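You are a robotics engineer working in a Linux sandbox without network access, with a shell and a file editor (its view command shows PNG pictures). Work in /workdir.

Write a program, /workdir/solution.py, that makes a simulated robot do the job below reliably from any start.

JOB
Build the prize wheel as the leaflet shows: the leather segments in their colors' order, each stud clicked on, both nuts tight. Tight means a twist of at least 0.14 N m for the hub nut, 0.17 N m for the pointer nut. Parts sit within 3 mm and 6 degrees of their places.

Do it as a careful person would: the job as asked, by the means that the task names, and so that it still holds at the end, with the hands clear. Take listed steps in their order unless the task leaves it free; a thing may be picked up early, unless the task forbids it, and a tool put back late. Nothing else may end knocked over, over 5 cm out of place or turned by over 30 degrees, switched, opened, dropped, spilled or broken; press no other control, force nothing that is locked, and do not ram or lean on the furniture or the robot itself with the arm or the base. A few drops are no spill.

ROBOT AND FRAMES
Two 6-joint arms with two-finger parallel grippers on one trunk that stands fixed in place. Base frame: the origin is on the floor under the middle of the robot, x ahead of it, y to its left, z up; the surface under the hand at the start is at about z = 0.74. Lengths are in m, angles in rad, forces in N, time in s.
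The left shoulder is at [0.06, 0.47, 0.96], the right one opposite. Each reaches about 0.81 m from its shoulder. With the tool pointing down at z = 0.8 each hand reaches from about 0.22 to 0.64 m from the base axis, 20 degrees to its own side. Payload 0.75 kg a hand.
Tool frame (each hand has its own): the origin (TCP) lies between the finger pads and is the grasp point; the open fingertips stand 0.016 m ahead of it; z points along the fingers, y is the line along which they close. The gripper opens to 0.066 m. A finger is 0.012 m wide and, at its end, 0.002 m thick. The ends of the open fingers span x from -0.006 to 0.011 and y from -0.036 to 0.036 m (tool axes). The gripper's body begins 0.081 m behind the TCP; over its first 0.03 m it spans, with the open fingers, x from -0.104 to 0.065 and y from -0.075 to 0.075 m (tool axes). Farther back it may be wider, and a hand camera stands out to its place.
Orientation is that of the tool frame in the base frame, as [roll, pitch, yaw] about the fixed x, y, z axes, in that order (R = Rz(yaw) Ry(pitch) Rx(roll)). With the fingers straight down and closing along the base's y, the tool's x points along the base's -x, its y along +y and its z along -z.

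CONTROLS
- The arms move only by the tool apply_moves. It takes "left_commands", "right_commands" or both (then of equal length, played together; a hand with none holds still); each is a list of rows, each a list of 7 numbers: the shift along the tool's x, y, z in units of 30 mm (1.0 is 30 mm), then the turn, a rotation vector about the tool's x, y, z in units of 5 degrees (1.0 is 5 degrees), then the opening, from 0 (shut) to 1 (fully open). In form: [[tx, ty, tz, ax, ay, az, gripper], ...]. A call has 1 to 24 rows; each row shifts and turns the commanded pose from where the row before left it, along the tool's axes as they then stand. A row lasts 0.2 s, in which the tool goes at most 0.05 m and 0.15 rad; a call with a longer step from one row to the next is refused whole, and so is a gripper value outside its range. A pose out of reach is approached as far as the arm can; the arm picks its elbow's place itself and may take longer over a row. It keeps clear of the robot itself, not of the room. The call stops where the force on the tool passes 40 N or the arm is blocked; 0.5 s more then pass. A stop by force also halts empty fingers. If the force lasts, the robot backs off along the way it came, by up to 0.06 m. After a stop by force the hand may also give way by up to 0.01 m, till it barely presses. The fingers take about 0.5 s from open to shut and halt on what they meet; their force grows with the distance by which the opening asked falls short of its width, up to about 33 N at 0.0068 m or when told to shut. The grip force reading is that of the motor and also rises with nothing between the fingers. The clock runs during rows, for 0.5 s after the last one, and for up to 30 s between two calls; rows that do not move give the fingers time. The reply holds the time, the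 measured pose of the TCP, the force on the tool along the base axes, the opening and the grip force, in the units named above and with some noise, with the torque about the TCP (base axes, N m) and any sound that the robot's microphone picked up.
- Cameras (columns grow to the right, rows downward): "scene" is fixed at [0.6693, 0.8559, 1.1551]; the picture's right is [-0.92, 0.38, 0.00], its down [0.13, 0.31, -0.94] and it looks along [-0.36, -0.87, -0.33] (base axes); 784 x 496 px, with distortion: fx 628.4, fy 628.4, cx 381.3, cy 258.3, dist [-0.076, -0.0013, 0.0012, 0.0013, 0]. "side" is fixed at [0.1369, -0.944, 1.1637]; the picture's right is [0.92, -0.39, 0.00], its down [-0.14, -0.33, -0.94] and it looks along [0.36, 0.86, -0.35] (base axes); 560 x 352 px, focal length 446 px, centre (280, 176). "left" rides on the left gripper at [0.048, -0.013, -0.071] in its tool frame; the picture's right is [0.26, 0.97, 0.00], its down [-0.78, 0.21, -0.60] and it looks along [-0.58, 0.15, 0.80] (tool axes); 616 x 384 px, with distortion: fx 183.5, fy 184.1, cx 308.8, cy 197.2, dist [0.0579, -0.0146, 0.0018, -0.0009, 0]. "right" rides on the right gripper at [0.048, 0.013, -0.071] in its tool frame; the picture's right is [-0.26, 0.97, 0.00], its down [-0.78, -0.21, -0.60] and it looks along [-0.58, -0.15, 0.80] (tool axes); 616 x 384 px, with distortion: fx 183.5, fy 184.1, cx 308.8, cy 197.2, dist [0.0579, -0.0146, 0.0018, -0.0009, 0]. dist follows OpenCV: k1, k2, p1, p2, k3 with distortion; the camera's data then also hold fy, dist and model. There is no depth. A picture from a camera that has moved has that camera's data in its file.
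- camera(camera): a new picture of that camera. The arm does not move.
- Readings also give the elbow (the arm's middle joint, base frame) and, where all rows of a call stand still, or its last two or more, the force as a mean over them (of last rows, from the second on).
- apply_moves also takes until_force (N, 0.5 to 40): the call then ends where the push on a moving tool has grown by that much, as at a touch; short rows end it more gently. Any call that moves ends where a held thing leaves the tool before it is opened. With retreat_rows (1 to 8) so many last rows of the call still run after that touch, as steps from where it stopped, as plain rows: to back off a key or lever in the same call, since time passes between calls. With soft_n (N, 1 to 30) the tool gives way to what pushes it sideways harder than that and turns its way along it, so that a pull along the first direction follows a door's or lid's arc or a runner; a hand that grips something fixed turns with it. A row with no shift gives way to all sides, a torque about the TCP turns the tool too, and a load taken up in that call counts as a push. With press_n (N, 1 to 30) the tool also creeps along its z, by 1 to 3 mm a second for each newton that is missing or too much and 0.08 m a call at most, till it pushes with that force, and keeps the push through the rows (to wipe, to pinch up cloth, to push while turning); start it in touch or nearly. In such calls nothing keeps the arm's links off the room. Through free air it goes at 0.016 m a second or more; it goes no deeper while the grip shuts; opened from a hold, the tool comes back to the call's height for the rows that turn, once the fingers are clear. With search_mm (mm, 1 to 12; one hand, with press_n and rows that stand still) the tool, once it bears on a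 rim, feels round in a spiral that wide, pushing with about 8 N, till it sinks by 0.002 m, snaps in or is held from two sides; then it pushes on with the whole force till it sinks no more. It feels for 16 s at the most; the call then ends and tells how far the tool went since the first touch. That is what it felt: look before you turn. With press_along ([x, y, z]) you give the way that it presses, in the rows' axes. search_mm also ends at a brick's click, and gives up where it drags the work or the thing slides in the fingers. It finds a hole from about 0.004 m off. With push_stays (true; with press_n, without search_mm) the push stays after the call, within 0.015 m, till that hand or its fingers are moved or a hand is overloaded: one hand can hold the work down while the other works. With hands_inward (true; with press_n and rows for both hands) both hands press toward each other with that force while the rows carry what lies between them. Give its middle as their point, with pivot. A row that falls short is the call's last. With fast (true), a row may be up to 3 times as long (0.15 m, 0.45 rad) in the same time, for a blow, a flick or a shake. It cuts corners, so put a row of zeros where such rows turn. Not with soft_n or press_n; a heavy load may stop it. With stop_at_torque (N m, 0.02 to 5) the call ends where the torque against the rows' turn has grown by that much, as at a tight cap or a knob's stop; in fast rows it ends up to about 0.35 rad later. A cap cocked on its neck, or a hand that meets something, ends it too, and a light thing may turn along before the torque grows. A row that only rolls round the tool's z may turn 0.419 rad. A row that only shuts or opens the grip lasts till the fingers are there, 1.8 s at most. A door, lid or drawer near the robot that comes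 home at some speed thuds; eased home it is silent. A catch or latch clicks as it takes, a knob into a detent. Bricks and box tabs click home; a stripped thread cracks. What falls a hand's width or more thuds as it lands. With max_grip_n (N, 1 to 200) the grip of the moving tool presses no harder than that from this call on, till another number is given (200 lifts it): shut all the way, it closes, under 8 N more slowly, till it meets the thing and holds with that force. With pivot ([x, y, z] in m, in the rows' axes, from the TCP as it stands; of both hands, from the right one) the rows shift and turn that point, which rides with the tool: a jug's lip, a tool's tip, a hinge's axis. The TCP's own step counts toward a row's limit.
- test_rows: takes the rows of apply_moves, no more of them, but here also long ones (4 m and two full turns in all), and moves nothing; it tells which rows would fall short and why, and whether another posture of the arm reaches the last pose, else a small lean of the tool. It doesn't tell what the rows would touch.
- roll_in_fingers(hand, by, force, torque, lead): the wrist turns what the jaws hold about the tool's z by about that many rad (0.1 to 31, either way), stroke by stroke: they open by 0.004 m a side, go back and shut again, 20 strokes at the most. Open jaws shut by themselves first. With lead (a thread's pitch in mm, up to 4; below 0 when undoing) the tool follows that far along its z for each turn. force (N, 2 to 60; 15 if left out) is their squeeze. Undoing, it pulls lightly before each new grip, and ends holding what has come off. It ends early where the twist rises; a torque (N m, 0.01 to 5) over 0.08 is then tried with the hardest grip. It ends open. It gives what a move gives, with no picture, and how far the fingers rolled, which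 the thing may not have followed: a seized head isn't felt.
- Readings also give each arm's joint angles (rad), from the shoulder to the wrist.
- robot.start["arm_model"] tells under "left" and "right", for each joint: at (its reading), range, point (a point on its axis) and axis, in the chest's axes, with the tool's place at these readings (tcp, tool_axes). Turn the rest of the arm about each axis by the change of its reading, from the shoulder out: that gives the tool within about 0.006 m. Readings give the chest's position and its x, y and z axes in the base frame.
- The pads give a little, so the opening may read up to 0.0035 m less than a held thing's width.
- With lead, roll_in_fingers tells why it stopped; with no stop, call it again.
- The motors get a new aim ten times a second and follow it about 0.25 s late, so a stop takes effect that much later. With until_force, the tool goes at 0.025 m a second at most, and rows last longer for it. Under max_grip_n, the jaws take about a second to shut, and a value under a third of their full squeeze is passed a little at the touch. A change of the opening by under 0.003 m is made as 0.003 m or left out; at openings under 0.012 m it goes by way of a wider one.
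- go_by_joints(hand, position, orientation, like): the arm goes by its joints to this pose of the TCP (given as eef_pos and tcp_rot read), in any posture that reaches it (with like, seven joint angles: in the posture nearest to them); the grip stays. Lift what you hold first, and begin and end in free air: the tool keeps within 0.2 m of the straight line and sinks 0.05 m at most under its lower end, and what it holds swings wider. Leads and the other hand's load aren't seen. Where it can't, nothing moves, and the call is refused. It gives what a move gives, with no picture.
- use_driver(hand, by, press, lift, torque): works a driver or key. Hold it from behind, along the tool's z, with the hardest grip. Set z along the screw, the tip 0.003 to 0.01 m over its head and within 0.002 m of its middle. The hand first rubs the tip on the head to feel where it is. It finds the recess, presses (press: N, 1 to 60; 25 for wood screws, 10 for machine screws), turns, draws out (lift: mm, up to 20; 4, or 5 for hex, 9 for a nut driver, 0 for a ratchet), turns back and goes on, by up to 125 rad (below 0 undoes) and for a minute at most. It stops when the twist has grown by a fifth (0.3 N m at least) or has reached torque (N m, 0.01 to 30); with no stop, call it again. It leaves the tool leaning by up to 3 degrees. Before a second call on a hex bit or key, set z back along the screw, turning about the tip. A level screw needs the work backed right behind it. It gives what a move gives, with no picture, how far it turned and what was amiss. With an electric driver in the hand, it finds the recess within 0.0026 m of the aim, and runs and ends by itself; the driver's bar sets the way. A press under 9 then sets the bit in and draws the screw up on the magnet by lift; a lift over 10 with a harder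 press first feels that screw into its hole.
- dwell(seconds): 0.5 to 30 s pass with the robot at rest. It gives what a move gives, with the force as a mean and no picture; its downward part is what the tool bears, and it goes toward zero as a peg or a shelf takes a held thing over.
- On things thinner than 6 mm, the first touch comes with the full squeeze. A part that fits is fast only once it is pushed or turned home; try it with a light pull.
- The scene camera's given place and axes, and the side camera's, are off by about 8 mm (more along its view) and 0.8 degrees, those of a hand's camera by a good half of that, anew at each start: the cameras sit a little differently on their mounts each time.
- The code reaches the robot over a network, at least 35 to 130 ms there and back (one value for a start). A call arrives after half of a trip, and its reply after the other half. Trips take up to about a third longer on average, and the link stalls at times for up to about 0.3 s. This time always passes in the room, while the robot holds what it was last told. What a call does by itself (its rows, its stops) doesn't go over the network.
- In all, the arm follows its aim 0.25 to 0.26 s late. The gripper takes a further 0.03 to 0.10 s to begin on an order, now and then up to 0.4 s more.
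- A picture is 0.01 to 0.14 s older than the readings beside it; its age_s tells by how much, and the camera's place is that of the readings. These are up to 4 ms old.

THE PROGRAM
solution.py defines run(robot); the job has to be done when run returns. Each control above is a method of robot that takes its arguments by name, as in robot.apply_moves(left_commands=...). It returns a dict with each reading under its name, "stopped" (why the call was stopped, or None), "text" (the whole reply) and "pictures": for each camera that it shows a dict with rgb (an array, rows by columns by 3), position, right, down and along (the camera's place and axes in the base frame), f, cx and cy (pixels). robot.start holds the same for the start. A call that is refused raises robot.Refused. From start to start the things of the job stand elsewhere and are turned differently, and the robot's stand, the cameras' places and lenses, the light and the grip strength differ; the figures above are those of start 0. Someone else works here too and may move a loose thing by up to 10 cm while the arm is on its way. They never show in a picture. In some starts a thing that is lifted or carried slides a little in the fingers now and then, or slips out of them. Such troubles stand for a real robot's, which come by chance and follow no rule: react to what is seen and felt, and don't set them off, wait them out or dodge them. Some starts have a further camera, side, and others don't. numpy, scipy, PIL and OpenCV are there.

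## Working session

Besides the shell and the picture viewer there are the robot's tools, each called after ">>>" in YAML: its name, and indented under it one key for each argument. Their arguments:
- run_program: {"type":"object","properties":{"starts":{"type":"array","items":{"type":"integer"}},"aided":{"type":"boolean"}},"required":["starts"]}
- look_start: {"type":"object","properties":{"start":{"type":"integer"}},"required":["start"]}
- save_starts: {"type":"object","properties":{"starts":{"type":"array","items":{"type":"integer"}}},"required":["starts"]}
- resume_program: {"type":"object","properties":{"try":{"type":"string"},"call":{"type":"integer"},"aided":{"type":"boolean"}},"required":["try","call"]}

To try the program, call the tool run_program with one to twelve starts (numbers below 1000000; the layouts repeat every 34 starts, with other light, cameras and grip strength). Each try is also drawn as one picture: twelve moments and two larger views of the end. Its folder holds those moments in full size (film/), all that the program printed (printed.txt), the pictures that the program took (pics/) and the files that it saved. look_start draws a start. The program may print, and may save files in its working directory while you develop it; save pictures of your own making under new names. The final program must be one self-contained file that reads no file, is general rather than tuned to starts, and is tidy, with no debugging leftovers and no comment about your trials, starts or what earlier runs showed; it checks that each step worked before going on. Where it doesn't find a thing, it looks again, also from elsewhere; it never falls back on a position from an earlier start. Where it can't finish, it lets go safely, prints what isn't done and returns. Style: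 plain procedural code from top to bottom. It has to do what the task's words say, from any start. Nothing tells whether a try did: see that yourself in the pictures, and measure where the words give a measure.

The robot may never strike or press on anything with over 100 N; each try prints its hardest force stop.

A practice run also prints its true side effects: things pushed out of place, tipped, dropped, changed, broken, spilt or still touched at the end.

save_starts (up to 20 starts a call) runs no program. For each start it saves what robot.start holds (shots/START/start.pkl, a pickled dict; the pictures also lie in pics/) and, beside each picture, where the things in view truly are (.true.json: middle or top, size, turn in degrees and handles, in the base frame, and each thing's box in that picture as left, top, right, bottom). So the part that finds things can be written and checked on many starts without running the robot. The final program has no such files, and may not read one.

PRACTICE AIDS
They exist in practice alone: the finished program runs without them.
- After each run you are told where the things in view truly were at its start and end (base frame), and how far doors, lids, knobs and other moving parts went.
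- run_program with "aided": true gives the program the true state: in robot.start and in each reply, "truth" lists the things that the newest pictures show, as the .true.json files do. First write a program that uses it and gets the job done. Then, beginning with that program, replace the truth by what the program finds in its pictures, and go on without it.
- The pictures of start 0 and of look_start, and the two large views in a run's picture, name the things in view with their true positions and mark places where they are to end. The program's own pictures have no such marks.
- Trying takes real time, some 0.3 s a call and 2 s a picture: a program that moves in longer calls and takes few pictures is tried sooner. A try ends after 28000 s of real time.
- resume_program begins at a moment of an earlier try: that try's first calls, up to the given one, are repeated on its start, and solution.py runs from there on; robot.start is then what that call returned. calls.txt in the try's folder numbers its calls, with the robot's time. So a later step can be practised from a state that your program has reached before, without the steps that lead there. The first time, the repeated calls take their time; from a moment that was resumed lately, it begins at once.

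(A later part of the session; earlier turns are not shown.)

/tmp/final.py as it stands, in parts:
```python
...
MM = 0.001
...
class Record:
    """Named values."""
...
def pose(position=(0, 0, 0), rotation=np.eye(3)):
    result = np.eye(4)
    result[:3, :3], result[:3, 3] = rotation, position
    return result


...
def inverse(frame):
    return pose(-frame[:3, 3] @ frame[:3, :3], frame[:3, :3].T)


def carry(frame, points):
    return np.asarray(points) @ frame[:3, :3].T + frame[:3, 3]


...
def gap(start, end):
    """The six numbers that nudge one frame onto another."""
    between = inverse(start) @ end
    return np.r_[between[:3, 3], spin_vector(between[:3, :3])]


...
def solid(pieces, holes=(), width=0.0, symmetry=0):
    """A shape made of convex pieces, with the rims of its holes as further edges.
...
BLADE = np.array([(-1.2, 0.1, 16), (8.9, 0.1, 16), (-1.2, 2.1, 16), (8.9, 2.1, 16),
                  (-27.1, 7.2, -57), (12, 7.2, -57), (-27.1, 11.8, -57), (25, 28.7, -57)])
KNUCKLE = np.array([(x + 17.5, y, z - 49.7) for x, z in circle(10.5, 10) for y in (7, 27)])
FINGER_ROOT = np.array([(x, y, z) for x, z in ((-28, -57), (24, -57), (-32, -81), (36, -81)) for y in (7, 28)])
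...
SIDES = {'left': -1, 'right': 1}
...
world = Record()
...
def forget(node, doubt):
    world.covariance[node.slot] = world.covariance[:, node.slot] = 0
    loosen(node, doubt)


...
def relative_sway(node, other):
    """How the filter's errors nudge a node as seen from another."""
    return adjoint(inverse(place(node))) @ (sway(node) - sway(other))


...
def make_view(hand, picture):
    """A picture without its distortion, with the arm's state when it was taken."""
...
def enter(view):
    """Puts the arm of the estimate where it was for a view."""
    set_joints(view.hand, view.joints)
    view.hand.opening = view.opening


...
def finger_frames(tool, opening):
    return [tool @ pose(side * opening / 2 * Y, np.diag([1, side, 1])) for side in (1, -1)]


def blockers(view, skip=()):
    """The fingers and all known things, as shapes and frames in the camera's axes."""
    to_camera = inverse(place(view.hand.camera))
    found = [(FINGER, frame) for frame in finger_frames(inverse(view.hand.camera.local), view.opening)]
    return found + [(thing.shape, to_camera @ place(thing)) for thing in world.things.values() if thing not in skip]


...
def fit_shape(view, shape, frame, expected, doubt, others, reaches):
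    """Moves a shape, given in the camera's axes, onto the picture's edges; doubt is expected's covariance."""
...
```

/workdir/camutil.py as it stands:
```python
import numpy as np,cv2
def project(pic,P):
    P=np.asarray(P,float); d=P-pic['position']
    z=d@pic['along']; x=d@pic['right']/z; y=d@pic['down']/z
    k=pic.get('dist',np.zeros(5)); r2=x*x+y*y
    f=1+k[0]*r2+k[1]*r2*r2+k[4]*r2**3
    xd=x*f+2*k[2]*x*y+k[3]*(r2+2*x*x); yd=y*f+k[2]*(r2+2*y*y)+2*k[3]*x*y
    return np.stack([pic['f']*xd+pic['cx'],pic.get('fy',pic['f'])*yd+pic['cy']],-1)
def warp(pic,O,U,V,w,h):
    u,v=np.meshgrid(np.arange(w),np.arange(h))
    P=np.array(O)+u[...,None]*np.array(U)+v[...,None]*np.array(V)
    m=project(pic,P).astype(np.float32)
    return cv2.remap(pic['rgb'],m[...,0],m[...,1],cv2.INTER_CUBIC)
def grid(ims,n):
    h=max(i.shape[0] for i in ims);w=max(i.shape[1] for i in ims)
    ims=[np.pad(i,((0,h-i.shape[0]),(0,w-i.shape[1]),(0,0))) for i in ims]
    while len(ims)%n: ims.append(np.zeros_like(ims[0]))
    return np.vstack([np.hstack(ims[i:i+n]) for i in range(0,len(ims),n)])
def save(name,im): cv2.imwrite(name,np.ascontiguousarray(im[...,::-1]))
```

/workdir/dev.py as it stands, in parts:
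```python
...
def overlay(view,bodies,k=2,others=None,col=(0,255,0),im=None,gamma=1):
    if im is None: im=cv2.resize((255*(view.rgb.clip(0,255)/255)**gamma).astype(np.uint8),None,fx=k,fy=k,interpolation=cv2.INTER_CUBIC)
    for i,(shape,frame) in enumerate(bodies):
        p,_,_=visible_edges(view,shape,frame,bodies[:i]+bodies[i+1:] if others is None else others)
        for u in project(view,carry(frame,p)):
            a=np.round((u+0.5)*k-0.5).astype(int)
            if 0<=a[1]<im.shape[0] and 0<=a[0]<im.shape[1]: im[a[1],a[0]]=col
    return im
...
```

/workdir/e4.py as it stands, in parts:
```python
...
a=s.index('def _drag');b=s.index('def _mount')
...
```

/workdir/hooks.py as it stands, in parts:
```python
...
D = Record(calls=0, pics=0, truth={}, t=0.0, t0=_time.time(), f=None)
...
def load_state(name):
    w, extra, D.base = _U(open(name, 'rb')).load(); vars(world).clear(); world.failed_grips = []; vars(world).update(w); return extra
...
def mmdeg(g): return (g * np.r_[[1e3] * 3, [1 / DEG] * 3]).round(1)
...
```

```bash
cd /workdir && cat src/i_job.py src/j_run.py
```

```text
# ---------------------------------------------------------------- the steps of the leaflet

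# For each kind of part: what it sits on, its seat there, and how high over the seat it meets the pin's tip and
# can last be held up by missing the pin (mm).
SEATS = {'bush': ('plinth', (0, 0, 19.6), 66, 60), 'disc': ('plinth', (0, 0, 35.8), 50, 44),
         'segment': ('disc', (66.3, 0, 7.8), 22.2, 22.2), 'stud': ('disc', (66.3, 0, 21.8), 8.2, 8.2),
         'cover': ('plinth', (0, 0, 60), 25.5, 9.7), 'hub nut': ('plinth', (0, 0, 78.4), 7.1, 7.1),
         'post': ('plinth', (125.4, 0, 19.6), 76.4, 67.7), 'arrow': ('plinth', (125.4, 0, 79.6), 16.4, 7.7),
         'pointer nut': ('plinth', (125.4, 0, 89.6), 6.4, 6.4)}
NUT_TWISTS = {'hub nut': 0.14, 'pointer nut': 0.17}
PITCH, WRIST_END = 1 * MM, 2.6


def open_seats(name):
    """The poses on its base that a part may take."""
    kind = PARTS[name][0]
    seat = pose(np.array(SEATS[kind][1]) * MM)
    ring = [turned(np.eye(4), -k * 60 * DEG) @ seat for k in range(6)]
    if kind == 'segment' and name != SEGMENTS[0]:
        first = world.things[SEGMENTS[0]].local
        return [ring[(round(-heading(first[:3, 3]) / (60 * DEG)) + SEGMENTS.index(name)) % 6]]
    if kind in ('segment', 'stud'):
        return [seat for seat in ring if all(norm((seat - other.local)[:2, 3]) > 0.02 for other in mounted(kind))]
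    return [turned(seat, np.pi if kind == 'arrow' else 0)]


def seat_options(name):
    """Where a part's seats are, or can be brought by turning the wheel."""
    base = world.things[SEATS[PARTS[name][0]][0]]
    options = [option(place(base) @ seat) for seat in open_seats(name)]
    for turn in np.arange(-180, 180, 15) * DEG if base.kind == 'disc' else ():
        options += [option(turned(place(base), turn) @ seat, 0.8 + 0.4 * abs(turn), turn) for seat in open_seats(name)
                    if 0 < abs(turn) < (61 if len(open_seats(name)) > 3 else 181) * DEG]
    return options


def fetch(name):
    """Gets a part into a hand with a grip that suits a seat: it is righted, slid or handed on as needed."""
    kind, handed_on, turns = PARTS[name][0], False, 0
    for _ in range(10):
        thing = locate(name)
        if lean(place(thing)) > 30 * DEG:
            plan = plan_righting(thing)
            if plan is None:
                thing.sure = False
                raise Trouble(f'the {name} cannot be set upright')
            log('RIGHT', name, plan.hand.name, plan.cost, lean(plan.target) / DEG)
            take(thing, plan)
            put_down(plan.hand, plan.target)
            thing.sure = False
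            continue
        options = seat_options(name)
        plan = plan_move(thing, options, 0 if kind in NUT_TWISTS else 60 if kind == 'disc' else 45)
        if plan and turns and plan.turn:
            plan = plan_move(thing, [choice for choice in options if not choice.turn]) or plan
        log('PLAN', name, plan and (plan.hand.name, plan.tilt, round(plan.turn / DEG), round(plan.cost, 2)))
        if plan is None or plan.cost > 4 and not handed_on and kind != 'disc':
            receiver = nearest_hand(place(world.things['plinth'])[:3, 3] if SEATS[kind][0] == 'disc'
                                    else options[0].frame[:3, 3])
            if span(receiver, middle(thing)) > EASY_SPAN + 0.01:
                relay = plan_move(thing, free_places(thing, receiver, nearest_hand(middle(thing))))
                gain = relay and span(receiver, middle(thing)) - span(receiver, relay.target[:3, 3]) > 0.015
                if gain and (plan is None or span(receiver, options[0].frame[:3, 3]) < 0.6):
                    log('RELAY', name, relay.hand.name, relay.tilt, relay.cost, relay.target[:3, 3])
                    take(thing, relay)
                    put_down(relay.hand, relay.target)
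                    handed_on = True
                    continue
        if plan is None:
            bring_nearer(thing)
        elif plan.turn:
            turn_wheel(wheel_turn() + plan.turn, 7 * DEG)
            turns += 1
        else:
            take(thing, plan)
            return plan
    raise Trouble(f'the {name} cannot be picked up')


def stir(hand, tool, radius, push, twist=0.0):
    """Rubs the held part round a level spiral while bearing down."""
    point, path = carry(tool, PAD), []
    for step, size in enumerate(np.r_[np.linspace(0.4, 1, 12), 0]):
        shift = size * radius * spin(step * 60 * DEG * Z)[:, 0]
        path.append(joints_at(hand, pose(point + shift, spin(size * twist * np.sin(step) * Z)) @ pose(-point) @ tool))
    follow(hand, path, force=-push * Z)


def wind(hand, axis, end, step=0.12, **options):
    """Turns the tool about an upright axis until its wrist stands at an angle, counted clockwise."""
    start, angle = place(hand), end - hand.side * hand.joints[5]
    turns = np.linspace(0, angle, int(abs(angle) / step) + 2)[1:]
    return follow(hand, [joints_at(hand, pose(axis, spin(-turn * Z)) @ pose(-axis) @ start) for turn in turns],
                  **options)


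def withstands_pull(hand):
    """Whether the held nut stays down under a light pull, once the play is taken up."""
    for _ in range(2):
        low = place(hand)
        follow(hand, [hand.joints] * 2, force=3 * Z)
        log('pull', (place(hand) - low)[2, 3] * 1e3, force(hand))
        if (place(hand) - low)[2, 3] < 1.2 * MM:
            return True
    return False


def catch_thread(hand, axis):
    """Gives the held nut its first turn. Tells whether that has put it on the thread."""
    wind(hand, axis, WRIST_END, force=-3 * Z)
    low = place(hand)
    if withstands_pull(hand):
        return True
    glide(hand, raised(low, 0.012))
    wind(hand, axis, -WRIST_END)
    return False


def next_aim(misses):
    """The likeliest place of a pin, given the places at which its part was held up."""
    spots = np.dstack(np.meshgrid(*[np.arange(-14, 15) * 0.25 * MM] * 2)).reshape(-1, 2)
    odds = np.exp(-0.5 * np.square(norm(spots) / (1.3 * MM)))
    for miss in misses:
        odds *= 1 - 0.75 * np.exp(-0.5 * np.square(norm(spots - miss) / (0.7 * MM)))
    return spots[odds.argmax()]


def thread_on(hand, target):
    """Lowers the held part over its pin. Gives its seat on the base."""
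    thing, clicks = hand.held, world.clicks
    base, (tip, entry) = world.things[SEATS[thing.kind][0]], np.array(SEATS[thing.kind][2:]) * MM
    seat = min(open_seats(thing.name), key=lambda seat: norm((place(base) @ seat - target)[:3, 3]))
    twist = 4 * DEG if thing.kind in ('post', 'arrow') else 0.0
    if thing.kind in NUT_TWISTS:
        target = turned(target, WRIST_END + hand.side * joints_at(hand, target @ inverse(thing.local))[5])

    def home():
        frame = same_turn(place(base) @ seat, target)
        if thing.shape.symmetry in (1, 4):
            turn = heading((inverse(place(base) @ seat) @ frame)[:3, 0])
            frame = turned(frame, -wrap(turn, 2 * np.pi / thing.shape.symmetry))
        return frame

    def goal(height, aside=(0, 0)):
        return pose([*aside, height]) @ home() @ inverse(thing.local)

    def offset():
        return (place(thing) - home())[:3, 3]

    def inspect(doubt):
        unsettle(thing, doubt / 4)
        unsettle(base, doubt)
        look(hand, thing, *wheel())
        check_hold(hand)

    def aim(aside):
        for tolerance, doubt in ((2 * MM, 0.7), (0.5 * MM, 0.3), (0.5 * MM, 0)):
            if not reachable(hand, goal(0), 0.15) or lean(place(thing) @ inverse(home())) > 25 * DEG:
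                raise Trouble(f'the {thing.name} has slid in the fingers')
            before = offset()
            poise(hand, goal(tip + 4.5 * MM, aside), goal(entry - 4.5 * MM, aside), tolerance)
            if doubt > 0.5 or doubt and norm(offset() - before) > 2.5 * MM:
                inspect(doubt)
            if norm(offset()[:2] - aside) < 0.5 * MM and lean(place(thing) @ inverse(home())) < 2 * DEG:
                return

    def enters():
        misses.append(offset()[:2])
        creep(hand, (entry - 4.5 * MM - offset()[2]) * Z)
        log('touch', off())
        if thing.kind in NUT_TWISTS:
            return catch_thread(hand, place(thing)[:3, 3])
        for radius in (1.5 * MM, 3 * MM) if base.kind == 'plinth' else ():
            if offset()[2] > entry - 2.5 * MM:
                stir(hand, goal(entry - 2 * MM, misses[-1]), radius, 3, twist)
                log('stir', off(), force(hand))
        if offset()[2] < entry - 1.7 * MM:
            creep(hand, min(0, entry - 9 * MM - offset()[2]) * Z)
            log('bear', off())
        return offset()[2] < entry - min(6.5 * MM, 0.55 * entry)

    def goes_home():
        for push in (2, 4, 7):
            glide(hand, goal(0), 0.008, force=-push * Z)
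            log('lower', off(), force(hand))
            if offset()[2] > 2 * MM:
                stir(hand, goal(max(0, offset()[2] - 0.005)), 1.5 * MM, push, twist / 2)
                log('stir', off(), force(hand))
            if offset()[2] < 2 * MM:
                break
        inspect(1.5)
        log('check', off())
        return world.clicks > clicks or norm(offset()) < 5 * MM and lean(place(thing) @ inverse(home())) < 9 * DEG

    off = lambda: np.r_[(place(thing) - home())[:3, 3] * 1e3, spin_vector((place(thing) @ inverse(home()))[:3, :3]) / DEG].round(1)
    travel(hand, over(hand, goal(tip), 0.03))
    inspect(1.5)
    misses = []
    while len(misses) < 12:
        aim(next_aim(misses))
        log('ready', off())
        if enters() and (thing.kind in NUT_TWISTS or goes_home()):
            return seat
        glide(hand, raised(place(hand), tip + 6 * MM - offset()[2]), 0.006, learn=0)
    raise Trouble(f'the {thing.name} does not find its pin')


def twist_reading(hand):
    """The torque against a clockwise turn, with the wrist's friction in it."""
    return hand.reply[hand.name + '_wrist_torque'][2]


def on_nut(nut, yaw):
    return pads_at(carry(place(nut), np.array(GRIPS[nut.kind][0]) * MM), tool_axes(yaw), 0)


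def regrip(hand, nut, wrist, squeeze):
    """Lets go of a nut on its thread, winds the wrist to an angle and grips anew. Gives the wrist's friction."""
    relax(hand)
    set_grip(hand, approach_opening(nut))
    wind(hand, place(nut)[:3, 3], wrist)
    friction = -twist_reading(hand)
    unsettle(world.things['plinth'], 0.7)
    look(hand, *wheel(), nut)
    goal = on_nut(nut, heading(-place(hand)[:3, 0]))
    poise(hand, goal, raised(goal, -5 * MM), 0.6 * MM)
    relax(hand)
    set_grip(hand, 0, squeeze)
    log('regrip', (nut.local[:3, 3] * 1e3).round(1), mmdeg(gap(goal, place(hand))), hand.opening, hand.reply[hand.name + '_grasp_force'], friction)
    if not grips(hand, nut):
        raise Trouble(f'the fingers missed the {nut.name}')
    return friction


def tighten(hand, nut, friction):
    """Turns a seated nut on in small steps, but not so far that it rolls out of the pads. Gives the twist it took."""
    twists, wanted, start = [0.0], NUT_TWISTS[nut.name], hand.side * hand.joints[5]
    for step in range(1, 21):
        wind(hand, place(nut)[:3, 3], start + 0.03 * step, learn=0)
        twists.append(twist_reading(hand) - friction)
        smooth = np.convolve(twists, [0.5, 0.5], 'valid')
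        loaded = np.maximum.accumulate(smooth) > 0.7 * wanted
        if smooth[-1] > 1.7 * wanted or loaded.sum() > 8 or step > 7 and smooth[-4:].max() < 0.5 * wanted:
            break
    log('tighten', np.round(twists, 2), hand.side * hand.joints[5] - start, hand.opening)
    return smooth.max()


def screw_down(hand, nut):
    """Runs a nut down its thread stroke by stroke with a light grip, and tightens it with the hardest."""
    seat, wanted, frictions, twists = open_seats(nut.name)[0], NUT_TWISTS[nut.name], [], []
    for _ in range(16):
        if twists:
            wrist = hand.side * hand.joints[5]
        else:
            frictions.append(regrip(hand, nut, -WRIST_END, 13))
            stopped = wind(hand, place(nut)[:3, 3], WRIST_END, learn=0, stop_at_torque=0.06)
            turns, wrist = (hand.side * hand.joints[5] + WRIST_END) / (2 * np.pi), -0.8
            nut.local = raised(nut.local, -min(turns * PITCH, (nut.local - seat)[2, 3]))
            loosen(nut, [0, 0, 0.4 * MM, 0, 0, 0])
            log('stroke', stopped, '%.2f' % turns, nut.local[2, 3], twist_reading(hand), force(hand), hand.opening)
            if not stopped and (nut.local - seat)[2, 3] > 0.2 * MM:
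                continue
        regrip(hand, nut, min(wrist, 1.5), 200)
        twist = tighten(hand, nut, np.median(frictions))
        if twists or twist > 0.7 * wanted:
            twists.append(twist)
        if twist > 1.7 * wanted or len(twists) > 2 and max(twists) > 1.2 * wanted:
            nut.fast = True
            return
        if len(twists) > 4:
            twists = []
    raise Trouble(f'the {nut.name} does not get tight')


def click_on(stud):
    """Presses a stud home with the fingertips, ever harder till it is heard to click."""
    for _ in range(3):
        plan = plan_press(stud)
        if plan is None or not plan.turn:
            break
        turn_wheel(wheel_turn() + plan.turn, 10 * DEG)
    if plan is None or plan.turn:
        raise Trouble(f'the {stud.name} is out of reach')
    log('PRESS', stud.name, plan.hand.name, plan.turn / DEG, plan.cost)
    hand, before, clicks = plan.hand, place(stud), world.clicks
    hand.grip = PRESS_OPENING / FULL_OPENING
    travel(hand, over(hand, plan.frame, 0.03))
    unsettle(world.things['disc'], 1)
    look(hand, *wheel(), stud)
    tool = pose((place(stud) - before)[:3, 3]) @ plan.frame
    poise(hand, raised(tool, 5 * MM), tool, 0.7 * MM)
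    for push in (3, 12, 17, 22, 27):
        follow(hand, [joints_at(hand, tool)] * 2, force=-push * Z)
        log('push', push, mmdeg(gap(tool, place(hand))), force(hand))
        amiss = not -3.5 * MM < (place(hand) - tool)[2, 3] < 7 * MM
        if amiss or world.clicks > clicks:
            break
    follow(hand, [hand.joints], force=-2 * Z)
    glide(hand, over(hand, place(hand), 0.03))
    stud.fast = world.clicks > clicks
    if not stud.fast and amiss:
        check_seated(stud)
    if not stud.fast:
        raise Trouble(f'the {stud.name} was not heard to click')


def shows_on_seat(hand, thing):
    """Tells whether a picture shows a part where it was put."""
    seat = thing.local
    forget(thing, [1 * MM, 1 * MM, 2 * MM, 0.02, 0.02, 0.05])
    unsettle(world.things['disc'], 3 * world.things['disc'].mounted)
    look(hand, *wheel(), thing)
    log('LEFT', thing.name, mmdeg(gap(same_turn(seat, thing.local), thing.local)), truth_near(thing))
    thing.local = same_turn(seat, thing.local)
    forget(thing, [0.3 * MM, 0.3 * MM, 0.3 * MM, 0.003, 0.003, 0.02])
    return thing.seen


def check_seated(thing):
    """Looks from several sides whether a part is on its seat, and takes it for loose if it is not."""
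    hand = nearest_hand(middle(thing))
    hand.grip = 1.0
    for twist in (-70, 0, 70):
        travel(hand, vantage(hand, middle(thing), 0.04 + thing.shape.radius, twist * DEG))
        if shows_on_seat(hand, thing):
            return
    lose(thing)
    raise Trouble(f'the {thing.name} is not on its seat')


def leave_on(hand, seat):
    """Notes that the held part is now on a seat, or a nut on its thread above one."""
    thing = hand.held
    hang(thing, world.things[SEATS[thing.kind][0]])
    thing.local = raised(same_turn(seat, thing.local), (thing.local - seat)[2, 3] * (thing.kind in NUT_TWISTS))
    forget(thing, [0.3 * MM, 0.3 * MM, 1 * MM, 0.003, 0.003, 0.02])
    hand.held, thing.mounted = None, True


def put_on(name):
    """Fetches a part and brings it onto its seat, or a nut onto its thread."""
    plan = fetch(name)
    mark(name + '_held')
    hand, thing, clicks = plan.hand, plan.hand.held, world.clicks
    leave_on(hand, thread_on(hand, plan.target))
    thing.fast = world.clicks > clicks
    return hand, thing


def mount(name):
    if name not in world.things or not world.things[name].mounted:
        hand, thing = put_on(name)
        open_and_back_off(hand, thing)
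        if not shows_on_seat(hand, thing):
            check_seated(thing)


def fasten_stud(name):
    mount(name)
    if not world.things[name].fast:
        click_on(world.things[name])


def fasten_nut(name):
    nut = world.things.get(name)
    if nut and nut.mounted:
        check_seated(nut)
        hand = nearest_hand(middle(nut))
        hand.grip = approach_opening(nut) / FULL_OPENING
        travel(hand, on_nut(nut, outward(hand, middle(nut))))
    else:
        hand, nut = put_on(name)
    mark(name + '_on')
    screw_down(hand, nut)
    open_and_back_off(hand, nut)


def red_to_pointer():
    turn_wheel(-heading(world.things['red'].local[:3, 3]), 1.8 * DEG)


def near_both_arms(spindle, _):
    left, right = (span(hand, spindle) for hand in world.hands.values())
    return ((left - 0.7).clip(0) * 4 + (left - 0.66).clip(0) + (right - 0.62).clip(0)) / 0.02


def under_right_arm(spindle, pin):
    right = world.hands['right']
    handover = np.array([0.35, 0, MAT])
    return ((span(right, spindle) - EASY_SPAN + 0.01).clip(0) + (span(right, pin) - EASY_SPAN + 0.005).clip(0)
            + (0.15 - norm(spindle - handover)).clip(0) / 2 + (0.08 - norm(pin - handover)).clip(0) / 2) / 0.01


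# ---------------------------------------------------------------- the whole job

def seat_under(thing):
    """The seat over whose pin a held part hangs, or None."""
    base = place(world.things[SEATS[thing.kind][0]])
    return next((seat for seat in open_seats(thing.name) if norm((base @ seat - place(thing))[:2, 3]) < 5 * MM), None)


def lay_aside(hand):
    """Puts the held part down on the mat as it hangs, if there is a place for it."""
    thing = hand.held
    glide(hand, over(hand, place(hand), 0.07), 0.01)
    tools = [option(turned(end.frame, k * 30 * DEG) @ inverse(thing.local), end.cost)
             for end in free_places(thing, hand, hand) for k in range(12)]
    end = cheapest(hand, tools, release_opening(thing), thing, np.inf)
    if end:
        put_down(hand, end.frame @ thing.local)
        thing.sure = False


def free_hands():
    """Lays down what a hand still holds after a mishap, and opens the fingers."""
    for hand in world.hands.values():
        thing = hand.held
        if thing:
            relax(hand)
            seat = seat_under(thing)
            if grips(hand, thing) and not (seat is not None and thing.kind in NUT_TWISTS and withstands_pull(hand)):
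                lay_aside(hand)
            elif seat is not None:
                leave_on(hand, seat)
                open_and_back_off(hand, thing)
                check_seated(thing)
        if hand.held:
            hand.held = None
            lose(thing)
        if hand.grip == 0:
            relax(hand)
            set_grip(hand, hand.opening + 0.01)


def persist(step, *arguments):
    """Carries out a step, and takes it up anew after a mishap."""
    mishap = None
    for _ in range(7):
        try:
            if mishap:
                free_hands()
            if not all(thing.sure for thing in wheel()):
                locate_wheel()
            return step(*arguments)
        except (Trouble, ValueError) as trouble:
            log('TROUBLE', trouble, traceback.format_exc() * isinstance(trouble, ValueError))
            print(f'Mishap: {trouble}.')
            mishap = trouble
    raise mishap


def take_stock():
    """Surveys the table. A part that shows nowhere yet is looked for again when its turn comes."""
    try:
        study(survey())
    except Trouble:
        study(survey(-80))
    log('missing', [n for n in PARTS if n not in world.things], [h.mat_tone for h in world.hands.values()])
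    persist(locate, 'plinth')
    persist(locate, 'disc')
    for name in PARTS:
        if name not in world.things:
            with contextlib.suppress(Trouble):
                locate(name)


def inspect_wheel():
    """Looks at the finished wheel from several sides. Gives the names of the parts that no picture bears out."""
    parts, hand = [world.things[name] for name in PARTS if name != 'bush'], nearest_hand(middle(world.things['disc']))
    unseen, hand.grip = {part.name for part in parts}, 1.0
    for point, twist in itertools.product((0.06, -0.04), (0, -100, 100)):
        if unseen:
            travel(hand, vantage(hand, carry(place(world.things['plinth']), [point, 0, 0.07]), 0.07, twist * DEG))
            unsettle(world.things['disc'], 2)
            check_colours(look(hand, *wheel(), *parts))
            unseen -= {part.name for part in parts if part.seen}
    return sorted(unseen)


def build():
    take_stock()
    mark('survey')
    plinth, disc = world.things['plinth'], world.things['disc']
    if span(world.hands['left'], place(plinth)[:3, 3]) > 0.7:
        persist(move_plinth, plinth, near_both_arms)
    for name in ('bush', 'disc', *SEGMENTS, *STUDS):
        persist(mount, name)
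        mark(name)
    persist(move_plinth, disc, under_right_arm)
    mark('dragged')
    for name in STUDS:
        persist(fasten_stud, name)
    mark('clicked')
    persist(mount, 'cover')
    persist(red_to_pointer)
    mark('aligned')
    persist(fasten_nut, 'hub nut')
    mark('hub nut')
    persist(mount, 'post')
    persist(mount, 'arrow')
    mark('arrow')
    persist(fasten_nut, 'pointer nut')
    mark('pointer nut')
    unseen = persist(inspect_wheel)
    persist(red_to_pointer)
    print('The wheel is built.' if not unseen else 'The wheel is built, but these were not seen: ' + ', '.join(unseen))


def undone():
    """What is left to do, as far as the program knows."""
    for name, (kind, _) in PARTS.items():
        thing = world.things.get(name)
        if kind != 'plinth' and not (thing and thing.mounted):
            yield f'{name} not mounted'
        elif (kind == 'stud' or kind in NUT_TWISTS) and not thing.fast:
            yield f'{name} not fast'


def clear_hands():
    free_hands()
    for hand in world.hands.values():
        park(hand)


def run(robot):
    begin_estimate(robot.start)
    begin_motion(robot)
    try:
        build()
    except Exception as trouble:
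        log(traceback.format_exc())
        print(f'Stopped: {trouble}. Not done: {", ".join([*undone(), "red turned to the pointer"])}.')
    for _ in range(3):
        try:
            return clear_hands()
        except (Trouble, robot.Refused) as trouble:
            print(f'While clearing the hands: {trouble}.')
```

```bash
cd /workdir && cat > t101.py <<'E'
from dev import *
D.robot=None
ims=[]
for n in sys.argv[2:]:
    name,pic,truth=load_state('runs/%s/snap%03d.pkl'%(sys.argv[1],int(n)))
    v=make_view(world.hands[name],pic)
    enter(v)
    b=blockers(v)
    sides=finger_frames(np.eye(4),v.opening)
    blades=solid([carry(s,BLADE*MM)/MM for s in sides])
    im=overlay(v,b[2:],2,gamma=0.6)
    im=overlay(v,[(blades,inverse(v.hand.camera.local))],2,col=(255,0,255),im=im)
    ims.append(im)
from PIL import Image
Image.fromarray(np.vstack(ims)).save('/tmp/a.png')
E
python3 t101.py 037_start288 15 40
```

```text
(no output)
```

View /tmp/a.png

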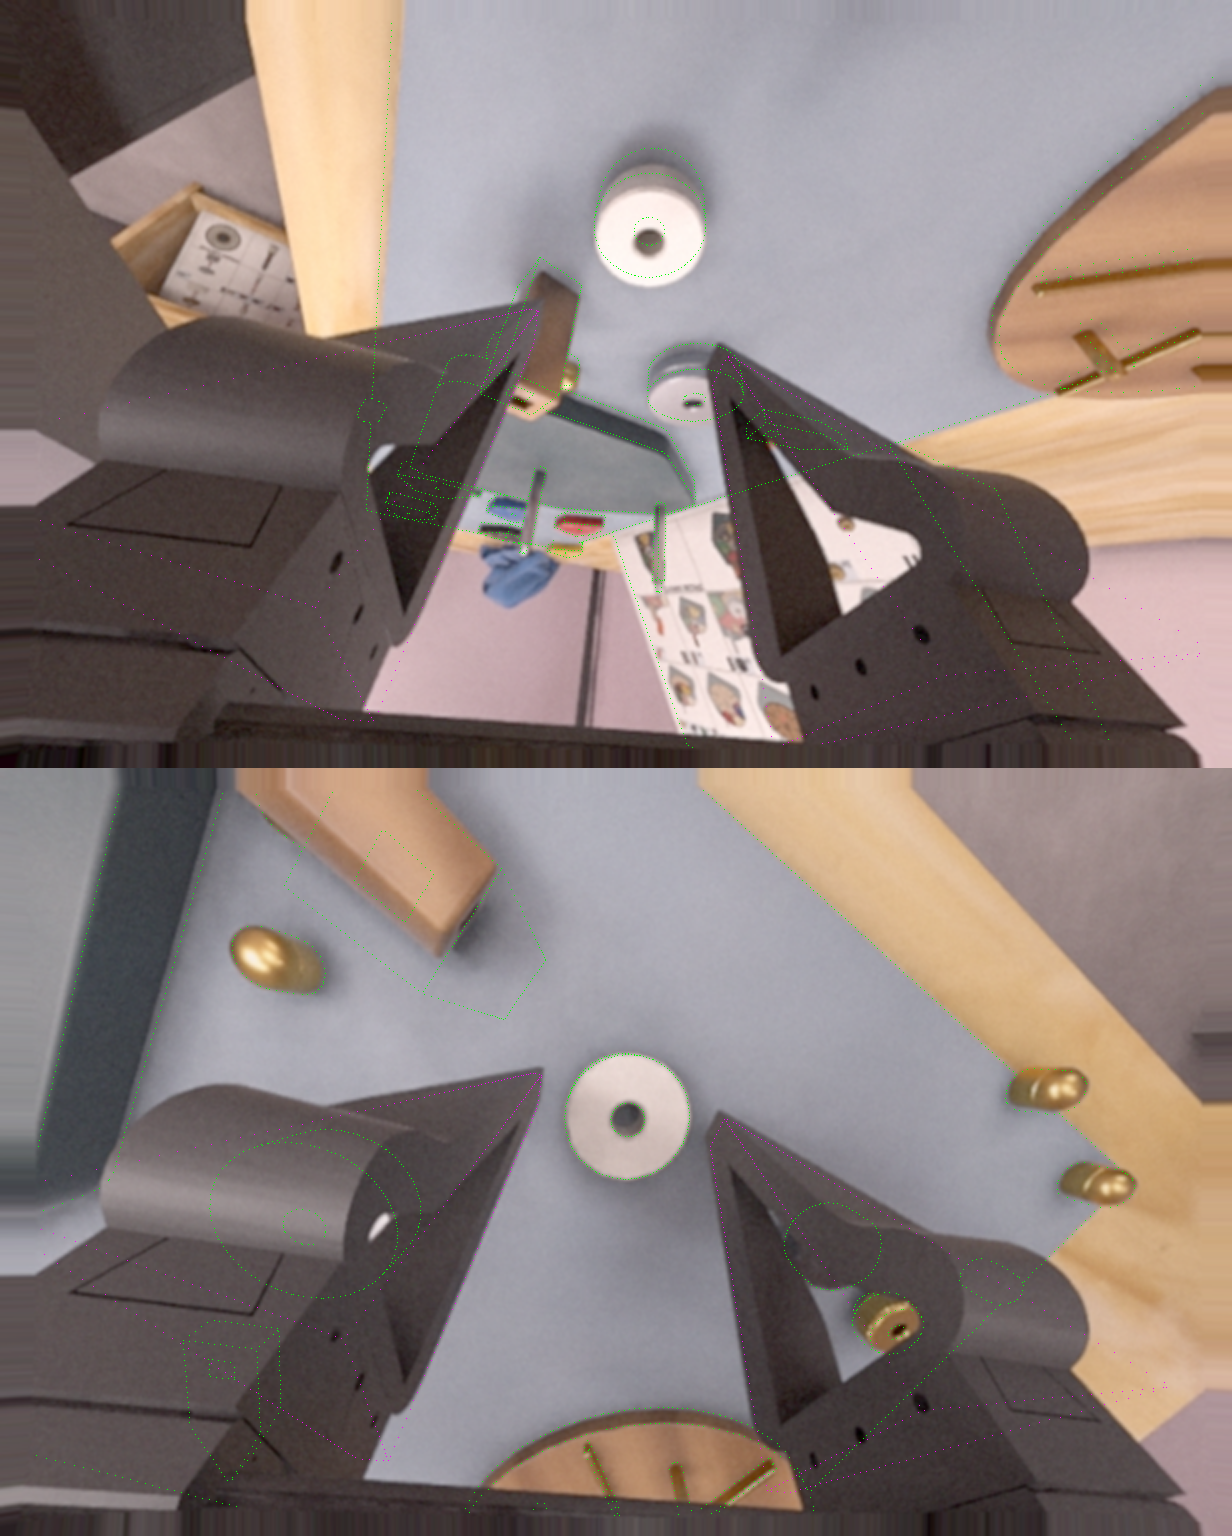

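```bash
cd /workdir && cat > t102.py <<'E'
from dev import *
D.robot=None
def survey_views(run):
    views=[]
    for n in range(1,15):
        name,pic,truth=load_state('runs/%s/snap%03d.pkl'%(run,n))
        views.append((name,pic,world.hands[name].opening))
    load_state('runs/%s/snap001.pkl'%run)
    out=[]
    for name,pic,op in views:
        world.hands[name].opening=op
        out.append(make_view(world.hands[name],pic))
    return out
def fits(views,starts,sig):
    view = Record(**vars(views[0]))
    view.rgb = np.percentile([other.rgb for other in views], 75, axis=0).astype(np.float32)
    camera, sides = view.hand.camera, finger_frames(np.eye(4), view.opening)
    blades = solid([carry(side, BLADE * MM) / MM for side in sides])
    blades.sharp[:] = False
    forget(camera,np.r_[4*MM,4*MM,sig*MM,[0.008]*3])
    tool = inverse(camera.local)
    rows = relative_sway(view.hand.wobble, camera)
    res=[]
    for s in starts:
        fr=pose(-np.array(s)*MM)@tool
        for reaches in ((24, 18, 12, 9, 6, 4) if len(starts)==1 else (12,9,6,4), (4, 3, 2, 1.5)):
            roots = [(solid([KNUCKLE * [1.1, 1, 1], FINGER_ROOT]), (tool if len(starts)==1 else fr) @ side) for side in sides]
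            fit = fit_shape(view, blades, fr, tool, rows @ world.covariance @ rows.T, roots, reaches)
            fr=fit.frame
        res.append((round(fit.score,2),fit.count,mmdeg(gap(camera.local,inverse(fr)))))
    return res
if __name__=='__main__':
  for run in sys.argv[1:]:
    V=survey_views(run)
    for name in SIDES:
        own=[v for v in V if v.hand.name==name]
        old=fits(own,[(0,0,0)],4)[0]
        new=sorted(fits(own,[(x,y,z) for z in (-21,-14,-7,0,7,14) for x,y in ((0,0),(4,0),(-4,0),(0,4),(0,-4))],8),key=lambda r:-r[0])
        print(run,name,'old',*old,'| new',*new[0],sum(abs(r[2]-new[0][2]).max()<0.6 for r in new))
E
python3 t102.py $(cd runs; ls -d 037_start*)
```

```text
037_start273 left old 0.78 410 [-2.4  5.6 -8.8 -0.3  0.2 -0.2] | new 0.97 297 [-2.4  5.7 -8.8 -0.3  0.2 -0.2] 10
037_start273 right old 1.0 320 [ 0.8 -2.2 10.8 -0.1  0.3  0.3] | new 1.0 345 [ 0.8 -2.2 10.8 -0.1  0.3  0.3] 10
037_start278 left old 0.79 402 [  0.5   2.  -13.2   0.3   0.4  -0.3] | new 0.97 295 [  0.5   2.  -13.2   0.3   0.4  -0.3] 14
037_start278 right old 0.96 356 [ 6.   1.9  4.3 -0.2 -0.3  0.3] | new 0.97 334 [ 6.   1.9  4.3 -0.2 -0.3  0.3] 2
037_start282 left old 0.9 353 [ 5.1 -1.1 -2.8 -0.1  0.4  0. ] | new 0.98 323 [ 5.1 -1.1 -2.8 -0.1  0.4  0. ] 3
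037_start282 right old 0.98 326 [ 1.2 -1.8 -0.9  0.   0.3 -0.1] | new 0.99 310 [ 1.2 -1.8 -0.9 -0.   0.3 -0.2] 17
037_start284 left old 0.94 329 [-2.1 -2.5 -4.3  0.2  0.4 -0.2] | new 0.97 323 [-2.1 -2.5 -4.3  0.3  0.4 -0.2] 18
037_start284 right old 0.83 398 [-0.2  3.2 -2.8 -0.3  0.3 -0.2] | new 0.97 316 [-0.2  3.2 -2.8 -0.3  0.3 -0.2] 12
037_start285 left old 0.79 414 [-4.3  0.6 -5.9 -0.3  0.6 -0.1] | new 0.97 309 [-4.4  0.6 -6.  -0.3  0.6 -0.1] 13
037_start285 right old 0.96 331 [-2.3 -0.5 -1.6 -0.  -0.3  0.4] | new 0.98 322 [-2.3 -0.4 -1.6  0.  -0.4  0.4] 13
037_start286 left old 0.99 318 [ 4.1 -0.3  0.8  0.3  0.3 -0.7] | new 0.98 329 [ 4.1 -0.3  0.8  0.3  0.3 -0.7] 6
037_start286 right old 0.83 406 [ 2.4  2.9 -2.5 -0.4 -0.3  0.4] | new 0.98 315 [ 2.4  2.9 -2.5 -0.4 -0.3  0.4] 9
037_start287 left old 0.78 400 [ -5.9  -2.6 -11.1   0.3   0.4  -0.1] | new 0.96 302 [ -6.   -2.7 -11.    0.2   0.4  -0.1] 10
037_start287 right old 0.99 333 [ 1.9 -0.1  8.   0.   0.   0.6] | new 0.99 338 [ 1.9 -0.2  8.1  0.   0.   0.6] 10
037_start288 left old 0.59 401 [-5.2 -2.1 -6.9 -0.2  0.5 -0.8] | new 0.97 294 [ -1.5   1.6 -17.7  -0.2  -0.2   0.2] 11
037_start288 right old 0.99 322 [-0.4 -0.6  8.2 -0.1 -0.5  0.1] | new 0.98 341 [-0.4 -0.6  8.2 -0.1 -0.5  0.2] 13
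037_start289 left old 0.89 340 [ 2.  -3.6 -6.5  0.3  0.5 -0.2] | new 0.97 318 [ 1.9 -3.5 -6.6  0.3  0.5 -0.2] 11
037_start289 right old 0.87 378 [ 1.7  1.7 -2.8 -0.1  0.2 -0.3] | new 0.98 316 [ 1.6  1.7 -2.9 -0.1  0.2 -0.3] 11
037_start290 left old 0.98 329 [ 2.5  0.4 -0.4 -0.2 -0.  -0. ] | new 0.99 315 [ 2.5  0.4 -0.4 -0.2 -0.  -0. ] 12
037_start290 right old 0.76 401 [ -1.4  -5.1 -12.5   0.3  -0.4   0.6] | new 0.97 304 [ -1.4  -4.9 -12.8   0.4  -0.4   0.6] 9
037_start291 left old 0.79 408 [-3.6 -1.3 -7.6  0.4  0.4 -0. ] | new 0.98 311 [-3.6 -1.3 -7.7  0.4  0.4 -0. ] 12
037_start291 right old 0.98 338 [0.8 1.4 4.  0.  0.2 0.1] | new 0.98 334 [0.7 1.4 4.  0.  0.2 0.1] 12
037_start292 left old 0.8 411 [ 1.8  4.1 -6.1  0.2  0.7 -0.2] | new 0.97 309 [ 1.8  4.1 -6.1  0.1  0.7 -0.2] 9
037_start292 right old 1.0 329 [ 0.6  0.3  8.3  0.3 -0.   0.1] | new 0.99 341 [ 0.6  0.2  8.3  0.3 -0.   0.1] 11
```

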